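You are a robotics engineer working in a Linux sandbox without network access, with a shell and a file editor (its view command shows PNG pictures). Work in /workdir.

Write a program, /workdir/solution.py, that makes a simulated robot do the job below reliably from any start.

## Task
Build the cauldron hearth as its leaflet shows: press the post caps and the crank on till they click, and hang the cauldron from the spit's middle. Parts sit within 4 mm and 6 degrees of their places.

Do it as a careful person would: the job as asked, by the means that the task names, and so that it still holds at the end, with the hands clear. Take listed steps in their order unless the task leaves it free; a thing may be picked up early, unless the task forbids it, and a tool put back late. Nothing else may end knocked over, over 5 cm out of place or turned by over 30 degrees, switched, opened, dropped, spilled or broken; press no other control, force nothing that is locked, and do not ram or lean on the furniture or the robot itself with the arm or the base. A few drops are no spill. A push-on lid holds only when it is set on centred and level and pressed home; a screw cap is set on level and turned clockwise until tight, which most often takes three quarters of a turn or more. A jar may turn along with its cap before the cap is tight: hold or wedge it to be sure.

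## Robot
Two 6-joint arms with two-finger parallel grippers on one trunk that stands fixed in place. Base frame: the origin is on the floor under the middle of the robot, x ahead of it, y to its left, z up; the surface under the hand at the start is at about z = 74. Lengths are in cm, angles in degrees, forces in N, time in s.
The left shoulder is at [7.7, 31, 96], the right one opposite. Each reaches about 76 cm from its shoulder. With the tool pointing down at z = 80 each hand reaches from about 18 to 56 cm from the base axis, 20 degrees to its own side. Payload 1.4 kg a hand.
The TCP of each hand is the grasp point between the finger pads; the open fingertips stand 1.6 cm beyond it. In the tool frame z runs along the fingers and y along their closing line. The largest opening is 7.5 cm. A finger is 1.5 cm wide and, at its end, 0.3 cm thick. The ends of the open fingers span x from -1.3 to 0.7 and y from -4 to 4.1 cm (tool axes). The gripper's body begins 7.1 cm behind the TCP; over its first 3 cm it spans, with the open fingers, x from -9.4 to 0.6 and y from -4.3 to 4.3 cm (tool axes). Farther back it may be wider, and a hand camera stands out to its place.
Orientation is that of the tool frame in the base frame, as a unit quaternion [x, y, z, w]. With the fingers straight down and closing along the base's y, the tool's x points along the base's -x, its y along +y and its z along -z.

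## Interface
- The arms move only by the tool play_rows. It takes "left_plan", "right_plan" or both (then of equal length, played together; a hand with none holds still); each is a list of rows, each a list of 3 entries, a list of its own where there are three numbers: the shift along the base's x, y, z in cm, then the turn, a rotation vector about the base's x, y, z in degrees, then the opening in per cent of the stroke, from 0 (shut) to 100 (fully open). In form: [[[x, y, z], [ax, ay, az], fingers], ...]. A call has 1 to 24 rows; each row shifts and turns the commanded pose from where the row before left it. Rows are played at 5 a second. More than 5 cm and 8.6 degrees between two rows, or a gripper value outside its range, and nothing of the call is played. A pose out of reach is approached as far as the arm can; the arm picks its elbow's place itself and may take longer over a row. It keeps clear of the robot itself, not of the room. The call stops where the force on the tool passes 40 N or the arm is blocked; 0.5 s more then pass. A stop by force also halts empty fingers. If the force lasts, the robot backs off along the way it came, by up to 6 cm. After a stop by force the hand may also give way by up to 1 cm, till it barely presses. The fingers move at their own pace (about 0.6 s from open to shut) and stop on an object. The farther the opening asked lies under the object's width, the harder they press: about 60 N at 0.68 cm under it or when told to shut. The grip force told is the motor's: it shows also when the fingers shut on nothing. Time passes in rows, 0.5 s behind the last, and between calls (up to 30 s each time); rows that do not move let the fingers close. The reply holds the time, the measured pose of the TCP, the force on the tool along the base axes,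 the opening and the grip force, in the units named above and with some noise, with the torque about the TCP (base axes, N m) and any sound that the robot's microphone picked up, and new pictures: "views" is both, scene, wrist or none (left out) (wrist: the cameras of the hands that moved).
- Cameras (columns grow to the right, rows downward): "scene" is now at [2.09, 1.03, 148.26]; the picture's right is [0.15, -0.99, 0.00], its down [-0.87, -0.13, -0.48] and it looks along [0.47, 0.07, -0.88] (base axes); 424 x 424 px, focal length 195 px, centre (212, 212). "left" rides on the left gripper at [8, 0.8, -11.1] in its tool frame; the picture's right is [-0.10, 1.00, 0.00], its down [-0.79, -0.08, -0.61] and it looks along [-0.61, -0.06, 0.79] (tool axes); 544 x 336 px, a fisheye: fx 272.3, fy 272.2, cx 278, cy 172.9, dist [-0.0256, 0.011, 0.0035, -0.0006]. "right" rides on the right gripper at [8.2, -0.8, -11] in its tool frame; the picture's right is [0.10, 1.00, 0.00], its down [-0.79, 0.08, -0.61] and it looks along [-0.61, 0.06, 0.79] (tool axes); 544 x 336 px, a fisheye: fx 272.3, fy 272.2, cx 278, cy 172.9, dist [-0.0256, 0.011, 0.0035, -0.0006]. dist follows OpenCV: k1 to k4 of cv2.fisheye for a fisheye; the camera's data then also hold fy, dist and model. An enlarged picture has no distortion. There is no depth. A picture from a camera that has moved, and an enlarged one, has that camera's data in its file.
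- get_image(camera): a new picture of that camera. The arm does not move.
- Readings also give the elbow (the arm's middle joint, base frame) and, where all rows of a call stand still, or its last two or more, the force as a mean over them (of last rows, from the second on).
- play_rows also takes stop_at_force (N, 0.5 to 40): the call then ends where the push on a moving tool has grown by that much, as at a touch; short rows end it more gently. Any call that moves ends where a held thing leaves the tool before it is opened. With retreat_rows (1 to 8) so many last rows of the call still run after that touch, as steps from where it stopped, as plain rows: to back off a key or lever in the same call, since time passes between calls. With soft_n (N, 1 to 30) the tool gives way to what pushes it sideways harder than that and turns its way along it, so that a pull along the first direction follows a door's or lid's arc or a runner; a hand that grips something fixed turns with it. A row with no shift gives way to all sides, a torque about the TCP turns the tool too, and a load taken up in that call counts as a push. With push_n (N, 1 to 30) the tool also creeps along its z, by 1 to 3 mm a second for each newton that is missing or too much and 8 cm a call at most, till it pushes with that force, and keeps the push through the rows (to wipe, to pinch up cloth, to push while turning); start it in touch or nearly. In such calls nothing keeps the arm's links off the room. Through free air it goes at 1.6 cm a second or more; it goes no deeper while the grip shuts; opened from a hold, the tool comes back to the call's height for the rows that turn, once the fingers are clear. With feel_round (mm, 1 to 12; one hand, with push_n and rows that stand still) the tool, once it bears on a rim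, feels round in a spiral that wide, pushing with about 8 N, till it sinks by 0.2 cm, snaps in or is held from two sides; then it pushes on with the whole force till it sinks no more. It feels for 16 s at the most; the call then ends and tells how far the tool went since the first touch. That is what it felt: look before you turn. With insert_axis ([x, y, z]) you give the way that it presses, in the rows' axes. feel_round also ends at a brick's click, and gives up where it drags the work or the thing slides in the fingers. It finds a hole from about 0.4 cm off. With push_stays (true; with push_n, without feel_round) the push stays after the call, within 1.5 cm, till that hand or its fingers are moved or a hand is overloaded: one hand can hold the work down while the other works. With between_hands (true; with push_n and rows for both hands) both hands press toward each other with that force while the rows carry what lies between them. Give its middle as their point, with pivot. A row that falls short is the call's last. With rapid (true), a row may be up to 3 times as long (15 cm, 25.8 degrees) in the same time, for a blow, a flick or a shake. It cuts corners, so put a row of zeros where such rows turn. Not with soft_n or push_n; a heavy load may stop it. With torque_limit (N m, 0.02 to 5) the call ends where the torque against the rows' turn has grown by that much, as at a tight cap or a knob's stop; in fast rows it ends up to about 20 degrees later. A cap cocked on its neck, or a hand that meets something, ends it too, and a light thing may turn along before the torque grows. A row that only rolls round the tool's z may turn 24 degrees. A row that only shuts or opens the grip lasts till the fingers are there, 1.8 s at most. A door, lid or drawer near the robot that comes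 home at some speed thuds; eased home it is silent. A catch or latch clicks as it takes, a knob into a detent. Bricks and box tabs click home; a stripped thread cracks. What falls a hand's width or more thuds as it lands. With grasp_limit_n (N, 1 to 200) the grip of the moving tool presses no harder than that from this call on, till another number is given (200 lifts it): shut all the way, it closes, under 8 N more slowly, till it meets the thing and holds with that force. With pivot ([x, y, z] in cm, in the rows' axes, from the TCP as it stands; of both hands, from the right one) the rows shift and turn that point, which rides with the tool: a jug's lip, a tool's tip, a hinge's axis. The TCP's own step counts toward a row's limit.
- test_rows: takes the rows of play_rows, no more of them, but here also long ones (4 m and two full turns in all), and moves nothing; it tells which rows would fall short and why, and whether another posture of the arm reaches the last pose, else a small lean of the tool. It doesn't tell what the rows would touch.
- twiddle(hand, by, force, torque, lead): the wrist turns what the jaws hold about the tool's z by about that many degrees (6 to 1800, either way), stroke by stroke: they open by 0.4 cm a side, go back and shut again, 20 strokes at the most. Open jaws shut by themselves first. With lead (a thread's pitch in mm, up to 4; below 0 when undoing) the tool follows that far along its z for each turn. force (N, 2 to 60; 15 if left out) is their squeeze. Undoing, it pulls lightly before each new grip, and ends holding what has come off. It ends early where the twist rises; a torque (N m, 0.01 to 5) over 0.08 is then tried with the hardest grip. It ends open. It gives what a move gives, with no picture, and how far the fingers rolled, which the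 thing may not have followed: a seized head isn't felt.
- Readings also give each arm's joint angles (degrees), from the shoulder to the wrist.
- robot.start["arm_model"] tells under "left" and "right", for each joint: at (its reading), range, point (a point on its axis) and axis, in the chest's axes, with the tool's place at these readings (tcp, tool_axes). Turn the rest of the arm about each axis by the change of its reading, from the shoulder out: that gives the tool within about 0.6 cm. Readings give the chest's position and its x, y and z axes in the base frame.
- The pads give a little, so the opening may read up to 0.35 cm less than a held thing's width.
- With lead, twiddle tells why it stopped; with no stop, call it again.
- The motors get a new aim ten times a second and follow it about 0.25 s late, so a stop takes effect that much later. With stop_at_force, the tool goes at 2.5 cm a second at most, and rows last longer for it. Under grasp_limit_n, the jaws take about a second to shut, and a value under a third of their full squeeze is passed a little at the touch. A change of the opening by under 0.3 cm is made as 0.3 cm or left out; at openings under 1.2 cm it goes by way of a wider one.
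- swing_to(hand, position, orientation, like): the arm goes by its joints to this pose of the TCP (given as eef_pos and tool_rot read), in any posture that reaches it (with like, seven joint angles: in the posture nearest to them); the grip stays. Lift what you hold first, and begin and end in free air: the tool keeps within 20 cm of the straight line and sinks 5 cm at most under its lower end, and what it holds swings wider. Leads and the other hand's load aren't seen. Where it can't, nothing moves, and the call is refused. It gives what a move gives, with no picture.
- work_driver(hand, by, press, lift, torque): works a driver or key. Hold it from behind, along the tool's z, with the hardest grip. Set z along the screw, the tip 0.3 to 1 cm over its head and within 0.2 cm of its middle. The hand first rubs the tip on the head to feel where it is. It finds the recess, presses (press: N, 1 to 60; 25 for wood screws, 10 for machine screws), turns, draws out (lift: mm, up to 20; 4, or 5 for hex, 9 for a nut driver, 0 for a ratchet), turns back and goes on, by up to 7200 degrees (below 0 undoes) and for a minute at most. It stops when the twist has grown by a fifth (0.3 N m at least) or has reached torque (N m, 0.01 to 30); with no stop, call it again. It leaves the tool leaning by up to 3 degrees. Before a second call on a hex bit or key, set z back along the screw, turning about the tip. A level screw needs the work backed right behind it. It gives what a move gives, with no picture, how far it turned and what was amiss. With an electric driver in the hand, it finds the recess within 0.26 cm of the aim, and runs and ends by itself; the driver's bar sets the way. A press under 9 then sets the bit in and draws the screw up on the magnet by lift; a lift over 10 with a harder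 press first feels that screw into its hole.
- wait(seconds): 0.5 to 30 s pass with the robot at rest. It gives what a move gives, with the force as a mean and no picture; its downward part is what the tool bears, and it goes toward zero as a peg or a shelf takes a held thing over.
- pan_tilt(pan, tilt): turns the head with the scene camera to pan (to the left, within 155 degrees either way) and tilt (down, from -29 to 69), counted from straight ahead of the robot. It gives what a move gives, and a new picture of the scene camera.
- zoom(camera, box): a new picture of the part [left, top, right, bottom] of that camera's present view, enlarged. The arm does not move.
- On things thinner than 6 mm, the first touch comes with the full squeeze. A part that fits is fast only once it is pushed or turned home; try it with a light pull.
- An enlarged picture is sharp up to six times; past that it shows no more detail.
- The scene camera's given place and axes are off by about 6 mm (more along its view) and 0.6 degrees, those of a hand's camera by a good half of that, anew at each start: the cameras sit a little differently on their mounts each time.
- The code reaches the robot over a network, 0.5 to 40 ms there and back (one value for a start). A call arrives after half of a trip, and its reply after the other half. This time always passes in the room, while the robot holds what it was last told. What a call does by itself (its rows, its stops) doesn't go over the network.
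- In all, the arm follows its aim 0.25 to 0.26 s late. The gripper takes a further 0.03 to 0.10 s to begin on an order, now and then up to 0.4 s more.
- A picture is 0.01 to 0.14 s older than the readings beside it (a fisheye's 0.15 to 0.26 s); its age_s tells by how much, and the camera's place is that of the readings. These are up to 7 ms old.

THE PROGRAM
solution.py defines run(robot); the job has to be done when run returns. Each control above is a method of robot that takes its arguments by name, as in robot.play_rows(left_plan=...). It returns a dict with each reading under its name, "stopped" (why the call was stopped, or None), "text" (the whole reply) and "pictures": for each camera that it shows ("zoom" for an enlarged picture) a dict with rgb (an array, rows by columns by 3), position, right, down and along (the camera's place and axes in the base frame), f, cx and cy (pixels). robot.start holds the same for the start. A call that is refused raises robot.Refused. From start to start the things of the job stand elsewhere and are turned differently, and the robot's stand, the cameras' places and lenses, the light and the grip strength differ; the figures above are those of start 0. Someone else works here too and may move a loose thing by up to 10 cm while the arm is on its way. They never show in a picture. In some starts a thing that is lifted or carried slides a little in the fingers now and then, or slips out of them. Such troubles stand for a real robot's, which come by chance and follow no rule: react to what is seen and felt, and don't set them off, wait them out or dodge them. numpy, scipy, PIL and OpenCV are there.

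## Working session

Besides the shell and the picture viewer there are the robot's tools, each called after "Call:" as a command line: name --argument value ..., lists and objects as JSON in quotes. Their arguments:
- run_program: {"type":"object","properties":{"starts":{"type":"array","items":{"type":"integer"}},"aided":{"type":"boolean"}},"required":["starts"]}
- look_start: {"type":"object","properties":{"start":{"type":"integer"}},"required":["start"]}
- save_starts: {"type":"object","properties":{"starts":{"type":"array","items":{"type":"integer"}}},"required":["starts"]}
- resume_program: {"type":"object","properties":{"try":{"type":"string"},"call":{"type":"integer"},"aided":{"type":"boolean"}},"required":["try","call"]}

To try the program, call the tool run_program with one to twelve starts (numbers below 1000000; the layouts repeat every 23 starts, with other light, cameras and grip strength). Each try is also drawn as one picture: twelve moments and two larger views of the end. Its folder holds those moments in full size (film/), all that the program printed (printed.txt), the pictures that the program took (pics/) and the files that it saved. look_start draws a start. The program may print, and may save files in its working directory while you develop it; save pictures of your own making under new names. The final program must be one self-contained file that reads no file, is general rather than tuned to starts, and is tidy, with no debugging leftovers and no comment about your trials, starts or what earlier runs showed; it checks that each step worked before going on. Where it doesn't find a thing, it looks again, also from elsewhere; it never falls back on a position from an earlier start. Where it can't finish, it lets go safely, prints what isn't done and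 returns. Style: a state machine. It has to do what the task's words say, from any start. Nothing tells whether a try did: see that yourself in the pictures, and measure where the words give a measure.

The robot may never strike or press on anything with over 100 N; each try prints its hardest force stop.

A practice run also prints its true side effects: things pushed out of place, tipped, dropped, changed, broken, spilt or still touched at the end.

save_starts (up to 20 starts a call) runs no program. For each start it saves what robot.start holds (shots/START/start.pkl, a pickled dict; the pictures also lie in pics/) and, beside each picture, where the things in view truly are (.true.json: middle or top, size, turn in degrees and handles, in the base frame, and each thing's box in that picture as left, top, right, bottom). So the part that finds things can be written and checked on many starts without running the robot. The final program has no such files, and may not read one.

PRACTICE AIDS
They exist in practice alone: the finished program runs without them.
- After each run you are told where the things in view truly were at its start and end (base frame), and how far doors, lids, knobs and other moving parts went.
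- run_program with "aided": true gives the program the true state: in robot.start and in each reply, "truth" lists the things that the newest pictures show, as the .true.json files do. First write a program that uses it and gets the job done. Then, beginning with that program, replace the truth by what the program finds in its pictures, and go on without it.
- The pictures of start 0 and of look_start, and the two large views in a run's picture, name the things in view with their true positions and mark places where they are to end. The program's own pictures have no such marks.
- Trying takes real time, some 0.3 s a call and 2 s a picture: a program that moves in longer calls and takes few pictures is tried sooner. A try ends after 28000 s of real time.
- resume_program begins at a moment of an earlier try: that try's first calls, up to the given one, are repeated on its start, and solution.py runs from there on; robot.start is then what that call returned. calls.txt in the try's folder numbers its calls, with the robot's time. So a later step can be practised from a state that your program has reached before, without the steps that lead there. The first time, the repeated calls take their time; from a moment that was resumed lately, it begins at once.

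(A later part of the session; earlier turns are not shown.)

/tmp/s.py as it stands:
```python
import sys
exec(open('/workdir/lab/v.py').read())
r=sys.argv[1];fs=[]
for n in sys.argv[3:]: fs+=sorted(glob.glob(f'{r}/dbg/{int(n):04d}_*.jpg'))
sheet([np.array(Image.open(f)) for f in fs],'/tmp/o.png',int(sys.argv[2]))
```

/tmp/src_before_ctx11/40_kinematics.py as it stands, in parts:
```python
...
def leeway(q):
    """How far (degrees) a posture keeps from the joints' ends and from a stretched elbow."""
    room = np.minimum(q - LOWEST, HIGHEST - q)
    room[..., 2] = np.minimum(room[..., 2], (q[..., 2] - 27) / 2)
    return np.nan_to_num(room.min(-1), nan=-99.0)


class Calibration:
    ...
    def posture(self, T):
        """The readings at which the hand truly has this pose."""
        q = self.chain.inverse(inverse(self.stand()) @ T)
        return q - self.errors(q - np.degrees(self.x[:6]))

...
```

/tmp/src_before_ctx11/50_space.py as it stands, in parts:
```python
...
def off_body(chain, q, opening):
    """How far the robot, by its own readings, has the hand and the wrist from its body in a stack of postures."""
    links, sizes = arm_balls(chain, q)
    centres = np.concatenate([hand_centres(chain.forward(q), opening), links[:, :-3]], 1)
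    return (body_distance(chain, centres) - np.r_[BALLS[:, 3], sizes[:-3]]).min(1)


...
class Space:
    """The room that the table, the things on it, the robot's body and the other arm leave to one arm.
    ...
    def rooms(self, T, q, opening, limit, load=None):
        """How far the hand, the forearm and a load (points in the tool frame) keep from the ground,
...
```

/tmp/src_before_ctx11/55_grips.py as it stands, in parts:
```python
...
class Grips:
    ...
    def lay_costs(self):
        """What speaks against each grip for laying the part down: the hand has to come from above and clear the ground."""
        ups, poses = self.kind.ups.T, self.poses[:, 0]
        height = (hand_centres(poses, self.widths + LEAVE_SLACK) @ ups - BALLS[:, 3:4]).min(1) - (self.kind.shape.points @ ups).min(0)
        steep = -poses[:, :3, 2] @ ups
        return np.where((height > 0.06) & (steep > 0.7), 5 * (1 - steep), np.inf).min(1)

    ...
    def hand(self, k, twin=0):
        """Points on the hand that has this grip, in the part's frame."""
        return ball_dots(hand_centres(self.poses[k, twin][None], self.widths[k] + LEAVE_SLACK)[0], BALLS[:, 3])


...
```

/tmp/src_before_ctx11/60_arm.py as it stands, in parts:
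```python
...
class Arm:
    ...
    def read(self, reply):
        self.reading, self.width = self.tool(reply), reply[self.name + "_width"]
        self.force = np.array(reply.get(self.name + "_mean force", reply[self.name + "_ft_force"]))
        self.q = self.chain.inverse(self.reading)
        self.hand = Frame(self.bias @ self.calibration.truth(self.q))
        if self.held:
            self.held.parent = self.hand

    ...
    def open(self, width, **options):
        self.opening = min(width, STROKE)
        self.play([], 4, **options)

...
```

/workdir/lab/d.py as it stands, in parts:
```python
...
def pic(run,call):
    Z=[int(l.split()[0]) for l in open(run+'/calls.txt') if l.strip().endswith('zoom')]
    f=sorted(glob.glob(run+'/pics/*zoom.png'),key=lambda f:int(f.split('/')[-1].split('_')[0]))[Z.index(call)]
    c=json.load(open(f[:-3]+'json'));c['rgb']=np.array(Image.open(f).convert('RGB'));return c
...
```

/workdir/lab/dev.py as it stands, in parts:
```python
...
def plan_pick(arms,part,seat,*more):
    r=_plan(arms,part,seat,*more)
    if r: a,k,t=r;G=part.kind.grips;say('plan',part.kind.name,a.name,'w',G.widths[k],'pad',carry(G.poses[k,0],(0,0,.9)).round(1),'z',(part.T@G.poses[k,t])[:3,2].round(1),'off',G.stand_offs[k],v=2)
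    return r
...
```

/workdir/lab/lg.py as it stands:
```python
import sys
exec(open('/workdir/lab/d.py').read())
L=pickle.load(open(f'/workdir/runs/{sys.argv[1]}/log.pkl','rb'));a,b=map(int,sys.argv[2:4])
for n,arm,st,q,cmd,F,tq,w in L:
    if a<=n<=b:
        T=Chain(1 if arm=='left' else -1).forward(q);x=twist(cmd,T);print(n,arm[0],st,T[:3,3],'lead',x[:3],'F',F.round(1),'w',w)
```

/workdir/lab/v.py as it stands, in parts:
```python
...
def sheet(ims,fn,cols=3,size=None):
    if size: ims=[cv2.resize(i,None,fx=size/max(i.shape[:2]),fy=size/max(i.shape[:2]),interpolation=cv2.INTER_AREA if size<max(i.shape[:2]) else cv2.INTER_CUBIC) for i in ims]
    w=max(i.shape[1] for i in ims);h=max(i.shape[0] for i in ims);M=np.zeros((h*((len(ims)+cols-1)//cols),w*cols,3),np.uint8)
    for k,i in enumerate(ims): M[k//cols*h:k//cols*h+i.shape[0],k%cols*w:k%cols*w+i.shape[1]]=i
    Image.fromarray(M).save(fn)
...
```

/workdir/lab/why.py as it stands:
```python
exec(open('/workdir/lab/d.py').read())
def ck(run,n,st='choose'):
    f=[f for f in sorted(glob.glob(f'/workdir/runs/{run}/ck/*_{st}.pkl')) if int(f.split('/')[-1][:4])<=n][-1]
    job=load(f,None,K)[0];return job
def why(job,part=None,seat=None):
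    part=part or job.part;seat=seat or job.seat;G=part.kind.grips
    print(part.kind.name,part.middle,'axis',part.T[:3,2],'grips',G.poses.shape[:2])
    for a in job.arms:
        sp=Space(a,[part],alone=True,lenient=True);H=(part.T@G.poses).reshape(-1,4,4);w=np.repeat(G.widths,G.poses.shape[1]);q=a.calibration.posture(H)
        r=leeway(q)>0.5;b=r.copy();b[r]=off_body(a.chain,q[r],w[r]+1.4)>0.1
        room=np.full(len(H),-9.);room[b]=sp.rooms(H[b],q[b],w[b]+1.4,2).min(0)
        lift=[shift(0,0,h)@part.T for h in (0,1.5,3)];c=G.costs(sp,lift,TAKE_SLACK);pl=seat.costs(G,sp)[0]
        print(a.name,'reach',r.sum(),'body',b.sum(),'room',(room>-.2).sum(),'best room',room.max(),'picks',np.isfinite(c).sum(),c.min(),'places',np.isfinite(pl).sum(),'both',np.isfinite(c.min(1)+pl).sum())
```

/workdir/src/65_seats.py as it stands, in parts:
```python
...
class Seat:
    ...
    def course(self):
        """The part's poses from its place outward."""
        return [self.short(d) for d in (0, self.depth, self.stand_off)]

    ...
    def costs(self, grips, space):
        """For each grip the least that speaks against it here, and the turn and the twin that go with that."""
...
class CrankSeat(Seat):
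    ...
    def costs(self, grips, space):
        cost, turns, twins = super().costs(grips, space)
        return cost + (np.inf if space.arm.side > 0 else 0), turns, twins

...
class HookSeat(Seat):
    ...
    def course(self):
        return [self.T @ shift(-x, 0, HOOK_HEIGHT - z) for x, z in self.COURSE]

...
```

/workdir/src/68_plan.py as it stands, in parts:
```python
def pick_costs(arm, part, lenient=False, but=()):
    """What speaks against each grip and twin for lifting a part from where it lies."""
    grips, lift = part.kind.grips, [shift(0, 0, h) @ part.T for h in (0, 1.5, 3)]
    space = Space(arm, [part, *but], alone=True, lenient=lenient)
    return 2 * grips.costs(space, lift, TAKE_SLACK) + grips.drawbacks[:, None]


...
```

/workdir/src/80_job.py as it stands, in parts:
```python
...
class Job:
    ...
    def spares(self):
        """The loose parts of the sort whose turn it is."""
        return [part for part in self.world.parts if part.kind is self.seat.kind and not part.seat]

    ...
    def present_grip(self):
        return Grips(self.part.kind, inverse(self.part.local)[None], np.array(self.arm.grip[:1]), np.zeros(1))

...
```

View /tmp/o.png

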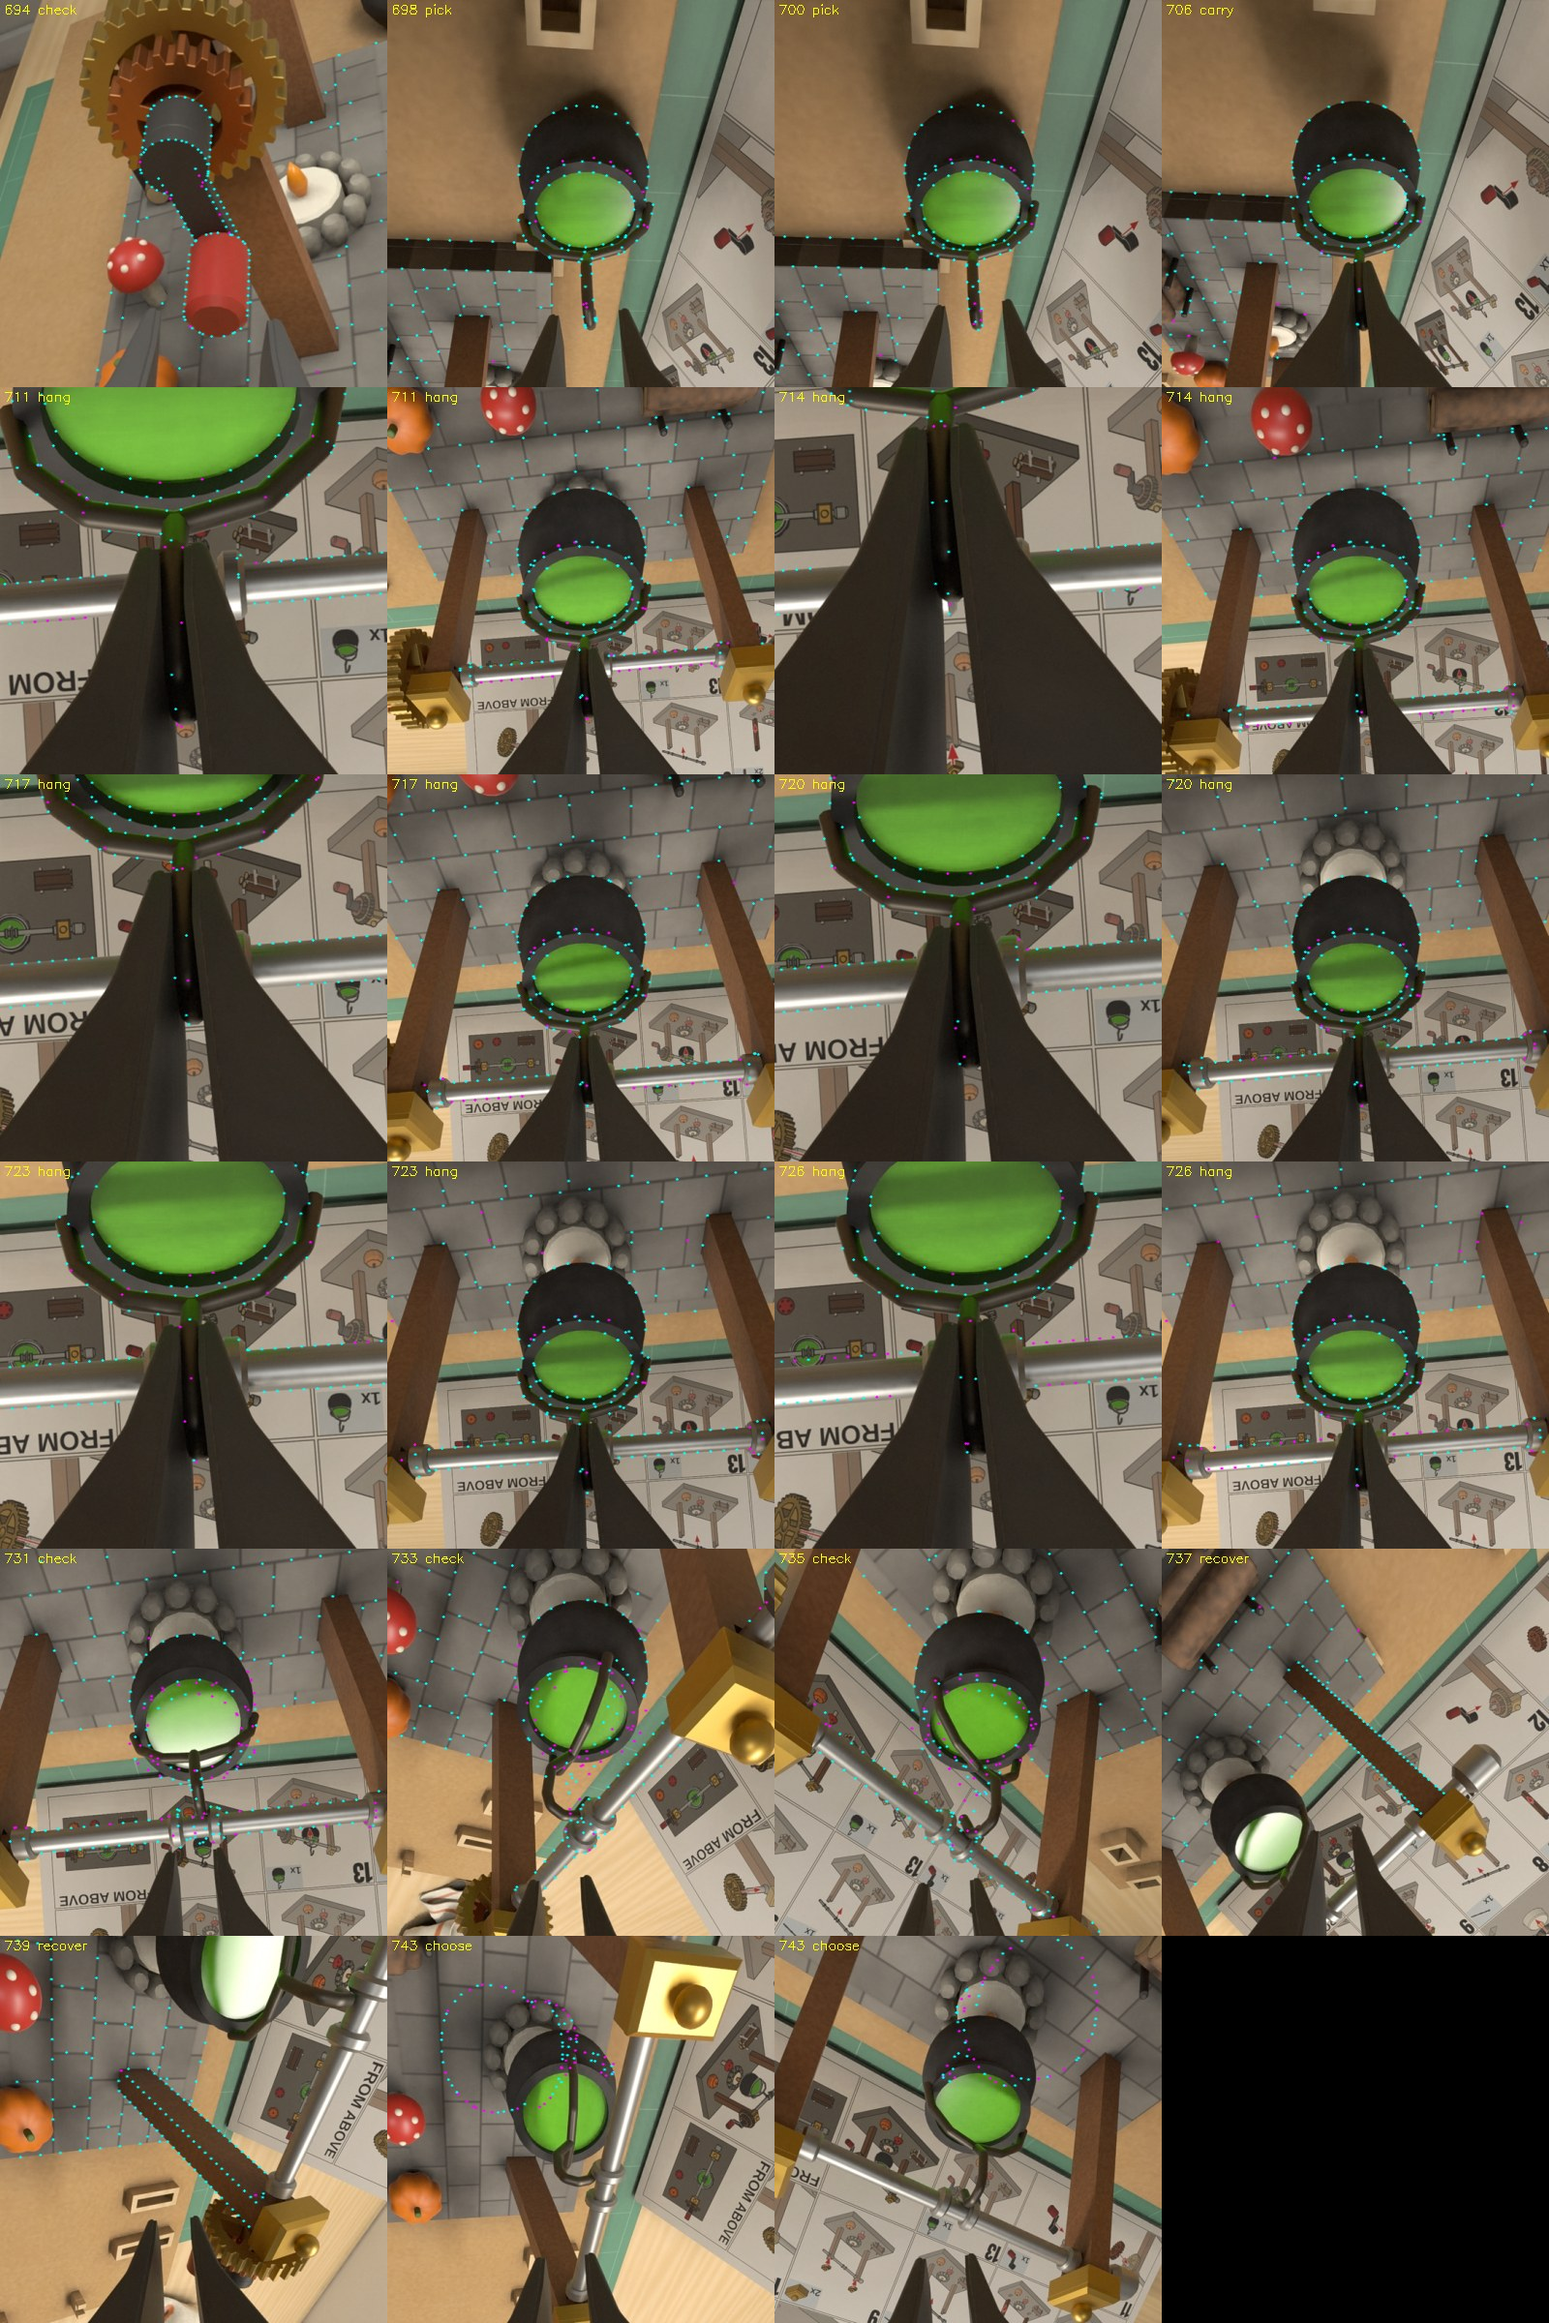

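```bash
cd /workdir && grep -n "def evidence" -A22 src/20_vision.py; grep -n "^class Edges" -A75 src/20_vision.py | head -120; cat lab/loc.py | head -20; python3 lab/s.py runs/040_start144 4 76
```

```text
182:    def evidence(self, flip):
183-        """Of the edges that a flip of the body would take elsewhere, the length borne out less that which isn't."""
184-        telltale = self.main & (np.abs(self.body.shape.distance(carry(flip, self.points), 0.3)) > 0.15)
185-        return (self.borne_out()[telltale] - 0.55).sum() * self.step / self.scale()
186-
187-
188-def support(edges, cm=0.035):
189-    """The support of one body in several views, each counted by how much of it shows there."""
190-    return float(np.average([e.support(cm) for e in edges], weights=[len(e) + 1e-6 for e in edges]))
191-
192-
193-class Free:
194-    """A frame that a fit may move, with the covariance (in its parent's axes) that it has beforehand."""
195-
196-    def __init__(self, frame, covariance):
197-        self.frame, self.mean, self.covariance = frame, frame.local.copy(), covariance
198-        self.axes = np.kron(np.eye(2), np.eye(3) if frame.parent is None else frame.parent.T[:3, :3])
199-        self.prior = np.linalg.inv(self.axes @ covariance @ self.axes.T)
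200-
201-    def centre(self):
202-        return self.mean if self.frame.parent is None else self.frame.parent.T @ self.mean
203-
204-    def reset(self):
64:class Edges:
65-    """Points on the edges of a body that a view should show."""
66-
67-    def __init__(self, view, body, others, most=260):
68-        self.view, self.body = view, body
69-        shape, T = body.shape, body.T
70-        e = shape.edges
71-        eye = carry(inverse(T), view.camera.T[:3, 3])
72-        facing = (unit(eye - e[:, 0])[:, None] * e[:, 2:]).sum(2)
73-        contour = (facing[:, 0] > 0) != (facing[:, 1] > 0)
74-        drawn = shape.sharp | (shape.kind != OUTLINE)
75-        chosen = np.flatnonzero(contour | (drawn & (facing.min(1) > 0.15)))
76-        ends = view.project(carry(T, e[chosen, :2]))
77-        length = np.linalg.norm(ends[:, 1] - ends[:, 0], axis=1)
78-        length *= view.holds(ends, -60).any(1) & (length < 900)
79-        total = np.cumsum(length)
80-        self.step = max(3.0, length.sum() / most)
81-        at = np.arange(self.step / 2, length.sum(), self.step)
82-        k = np.minimum(np.searchsorted(total, at), len(total) - 1)
83-        part = ((total[k] - at) / length[k])[:, None]
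84-        index = chosen[k]
85-        points = e[index, 0] * part + e[index, 1] * (1 - part)
86-        sight = unit(points - eye)
87-        outward = unit(e[index, 2] + e[index, 3])
88-        across = unit(np.cross(sight, e[index, 1] - e[index, 0]))
89-        across *= np.where(contour[index] & ((across * outward).sum(1) < 0), -1, 1)[:, None]
90-        smooth = contour[index] & ~shape.sharp[index]
91-        across[smooth] = unit(outward - sight * (outward * sight).sum(1, keepdims=True))[smooth]
92-        world = carry(T, points)
93-        keep = view.holds(view.project(world), 3)
94-        self.framed = int(keep.sum())
95-        keep[keep] = ~shape.blocks(eye, points[keep])
96-        self.own = int(keep.sum())
97-        keep[keep] = ~view.hidden(world[keep], [b for b in others if b is not body])
98-        self.points, self.across = points[keep], across[keep]
99-        self.kind, self.contour = shape.kind[index][keep], contour[index][keep]
100-        self.main = self.contour | (self.kind != OUTLINE)
101-        self.place()
102-
103-    def __len__(self):
104-        return len(self.points)
105-
106-    def place(self):
107-        """Project the points and the directions across their edges."""
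108-        T = self.body.T
109-        self.world = carry(T, self.points)
110-        self.pixels = self.view.project(self.world)
111-        along = np.cross(self.across @ T[:3, :3].T, unit(self.world - self.view.camera.T[:3, 3]))
112-        self.tangent = unit(self.view.project(self.world + 0.01 * along) - self.pixels)
113-        normal = self.tangent[:, ::-1] * [1, -1]
114-        outward = self.view.project(self.world + 0.01 * self.across @ T[:3, :3].T) - self.pixels
115-        self.normal = normal * np.sign((normal * outward).sum(1, keepdims=True))
116-
117-    def profile(self, pixels, reach, image=None):
118-        """The picture, pixel by pixel across each point's edge."""
119-        steps = np.arange(-reach, reach + 1)[None, :, None, None]
120-        side = np.array([-1.5, 0, 1.5])[None, None, :, None]
121-        grid = pixels[:, None, None] + steps * self.normal[:, None, None] + side * self.tangent[:, None, None]
122-        return self.view.sample(grid, image).mean(2)
123-
124-    def steepest(self, pixels):
125-        """How far from these pixels the light changes fastest."""
126-        light, steps = self.profile(pixels, 3, self.view.light), np.arange(-2.5, 3)
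127-        change = (light[:, 5] - light[:, 1]) / (light.mean(1) + 0.003) ** 2
128-        slope = np.maximum((np.diff(light, axis=1) * change[:, None]).sum(2), 0) ** 2 * np.exp(-steps ** 2 / 24)
129-        return slope @ steps / (slope.sum(1) + 1e-12)
130-
131-    def response(self, pixels, reach):
132-        """How much the picture looks like each point's edge, pixel by pixel across it."""
133-        tone = self.profile(pixels, reach + 4)
134-        out = np.linalg.norm(tone[:, 5:-3] - tone[:, 3:-5], axis=2)
135-        joint = self.kind == JOINT
136-        if joint.any():
137-            grey = tone[joint, :, 0]
138-            middle = (grey[:, 3:-5] + 2 * grey[:, 4:-4] + grey[:, 5:-3]) / 4
139-            sides = (grey[:, :-8] + grey[:, 1:-7] + grey[:, 7:-1] + grey[:, 8:]) / 4
exec(open('/workdir/lab/d.py').read())
import sys,time
ims=[]
for f in sorted(glob.glob(f'/workdir/runs/{sys.argv[1]}/loc/*.pkl')):
  w,part,V,spot,t,off=load(f,None,K)
  if part.kind.name not in sys.argv[2:]: continue
  part.shape=part.kind.shape;retone(V);t0=time.time();maps=[w.colours(v,part) for v in V];r=w.locate(part,maps,spot)
  print(f[-21:-4],part.kind.name,np.array(r),'tilt',angle(part.T[:3,2],EZ),t and t['tilt'],t and part.middle+off-t['centre'],'%.0fs'%(time.time()-t0))
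  if r[1]<.7: ims+=over(V,[part],w,300)
if ims: sheet(ims[:12],'/tmp/o.png',6)
```

View /tmp/o.png

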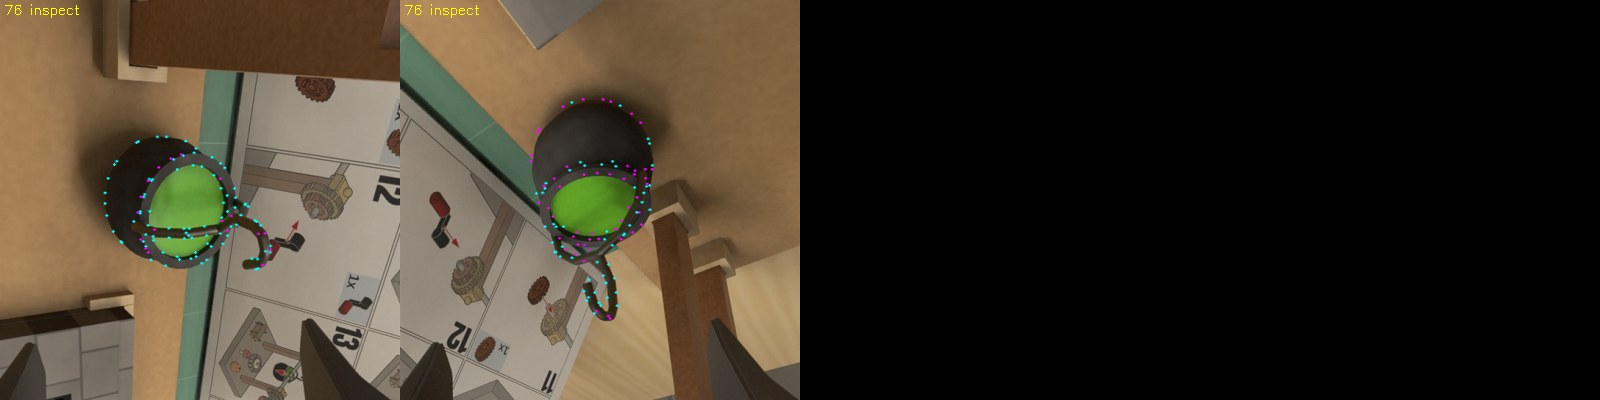

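```bash
cd /workdir && awk '$1>=706 && $1<=731' runs/040_start144/full.txt | cut -c1-120; ls runs/040_start144/ck | awk '$1>"0690" && $1<"0740"'; cat > /tmp/t.py <<'E'
exec(open('/workdir/lab/why.py').read())
print=__import__("builtins").print
job=ck('040_start144',730,'hang');s=job.seat;print('turn',s.turn,job.part.T[:3,:3],job.arm.hand.T)
job=ck('040_start144',730,'carry');s=job.seat;G=job.present_grip();sp=Space(job.arm,alone=True,lenient=True)
print(s.costs(G,sp), job.part.local)
for s.turn in (0,180):
    for T in s.course():
        H=(T@G.poses[0]);q=job.arm.calibration.posture(H);print(s.turn,leeway(q),sp.rooms(H,q,1.0,2).ravel(),off_body(job.arm.chain,q,1.0))
job=ck('040_start144',700,'choose');s=job.seats[-1];part=job.spares()[0] if job.seat is s else [p for p in job.world.parts if p.kind is s.kind][0]
r=plan_pick(job.arms,part,s,[],False);a,k,t=r;G=part.kind.grips
c=s.costs(G,Space(a,[part],alone=True));print(a.name,k,c[0][k],c[1][k],pick_costs(a,part)[k],G.lay_costs[k],c[0].min())
E
python3 /tmp/t.py
```

```text
706 see cauldron [0.88 0.83] h 0.08 p 0.01 0.3 e [0.3 -0.13 0.01] tilt 0.9/1 ray 0.6%
708 - carry 12s
709 at [-4.59 0.05 4.66] [0.3 0.3 0.1] F [0.6 -0.3 -0.2] w 0.33
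711 see cauldron [0.93 0.82 0.63] h 0.02 p 0.02 0.1 e [0.04 0.05 -0.05] tilt 0.6/0 ray 0.4%
712 at [-4.36 -0. 1.88] [-0.2 -0.2 0.2] F [0.2 -0.4 -0.] w 0.33
714 see cauldron [0.91 0.81 0.73] h 0.11 p 0.01 0.1 e [-0.01 0.08 0.02] tilt 0.4/0 ray -0.2%
715 at [-2.16 0.06 1.4] [0. -0.2 0.] F [-0.7 0.5 -0.6] w 0.33
717 see cauldron [0.93 0.81 0.71] h 0.03 p 0.01 0.0 e [0.01 0.05 -0.02] tilt 0.2/0 ray 0.1%
718 at [-0.86 0.03 1.55] [-0.2 -0.2 0.2] F [-1.8 0.6 -1.1] w 0.33
720 see cauldron [0.94 0.82 0.82] h 0.04 p 0.01 0.1 e [0. 0. 0.] tilt 0.2/0 ray -0.0%
721 at [-0.3 -0. 1.38] [0. 0.1 -0.] F [-0.7 0.6 -0.] w 0.33
723 see cauldron [0.86 0.82 0.82] h 0.16 p 0.02 0.1 e [0.12 -0.03 -0.2] tilt 0.2/0 ray 1.4%
724 at [-0.04 0.02 1.16] [-0. 0. 0.] F [-2.3 1.2 -0.4] w 0.33
726 see cauldron [0.84 0.83 0.6] h 0.03 p 0.01 0.0 e [0.12 -0.04 -0.22] tilt 0.3/0 ray 1.5%
727 at [-0.06 0.01 1.12] [0. -0.1 0.1] F [-1.3 0.8 0.1] w 0.33
727 - hang 24s
728 at [-0.05 0.01 1.12] [0. -0.1 0.1] F [-1.4 0.6 0.3] w 0.33
730 - release 4s
731 see cauldron [0.91 0.44 0.75] h 0.22 p 0.20 0.5 e [0.33 -0.1 0.34] tilt 2.1/11 ray -0.3%
0694_choose.pkl
0705_carry.pkl
0708_hang.pkl
0735_recover.pkl
0739_choose.pkl
turn 180.0 [[ 1.    0.    0.  ]
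 [-0.    1.   -0.01]
 [-0.    0.    1.  ]] [[ -0.94   0.01   0.33  40.78]
 [  0.01   1.     0.     0.85]
 [ -0.33   0.    -0.94 101.48]
 [  0.     0.     0.     1.  ]]
(array([46.19]), array([180.]), array([0])) [[-0.94 -0.   -0.34  2.46]
 [ 0.    1.    0.    0.  ]
 [ 0.34  0.   -0.94  9.25]
 [ 0.    0.    0.    1.  ]]
0 [-99.] [nan  0.] [nan]
0 [-99.] [nan  0.] [nan]
0 [-99.] [nan  0.] [nan]
0 [-99.] [nan  0.] [nan]
0 [-99.] [nan  0.] [nan]
0 [-99.] [nan  0.] [nan]
0 [-99.] [nan  0.] [nan]
180 [19.23] [ 2.   -0.16] [19.35]
180 [19.43] [ 2.   -0.04] [19.32]
180 [20.07] [2.   0.27] [19.12]
180 [22.14] [2.   1.37] [18.19]
180 [25.28] [2. 2.] [16.74]
180 [21.94] [2. 2.] [19.23]
180 [10.68] [2. 2.] [21.56]
left 1823 inf 0.0 [0.52] 0.3015368960704584 4.7394196901031535_world:73: RuntimeWarning: invalid value encountered in cast
```

```bash
cd /workdir && python3 lab/lg.py 040_start144 724 731;  python3 - <<'E'
exec(open('/workdir/lab/d.py').read())
r='/workdir/runs/040_start144'
ims=[cv2.resize(pic(r,n)['rgb'],(520,520)) for n in (719,722,725,731,733,735)]
sheet(ims,'/tmp/o.png',3)
E
```

```text
0 724 l hang [45.14 1.39 92.36] lead [0.08 -0.06 -0.14] F [-2.3 1.2 -0.4] w 0.33
0 727 l hang [45.14 1.38 92.34] lead [0.14 -0.07 -0.23] F [-1.3 0.8 0.1] w 0.33
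0 728 l release [45.15 1.38 92.34] lead [0.11 -0.07 -0.16] F [-1.4 0.6 0.3] w 0.33
0 729 l release [45.15 1.41 92.39] lead [0.11 -0.1 -0.21] F [-0.9 0.1 1.3] w 1.15
0 730 l release [44.26 1.34 94.8] lead [-0.16 -0.11 0.73] F [-0.4 0.6 -0.7] w 1.15
```

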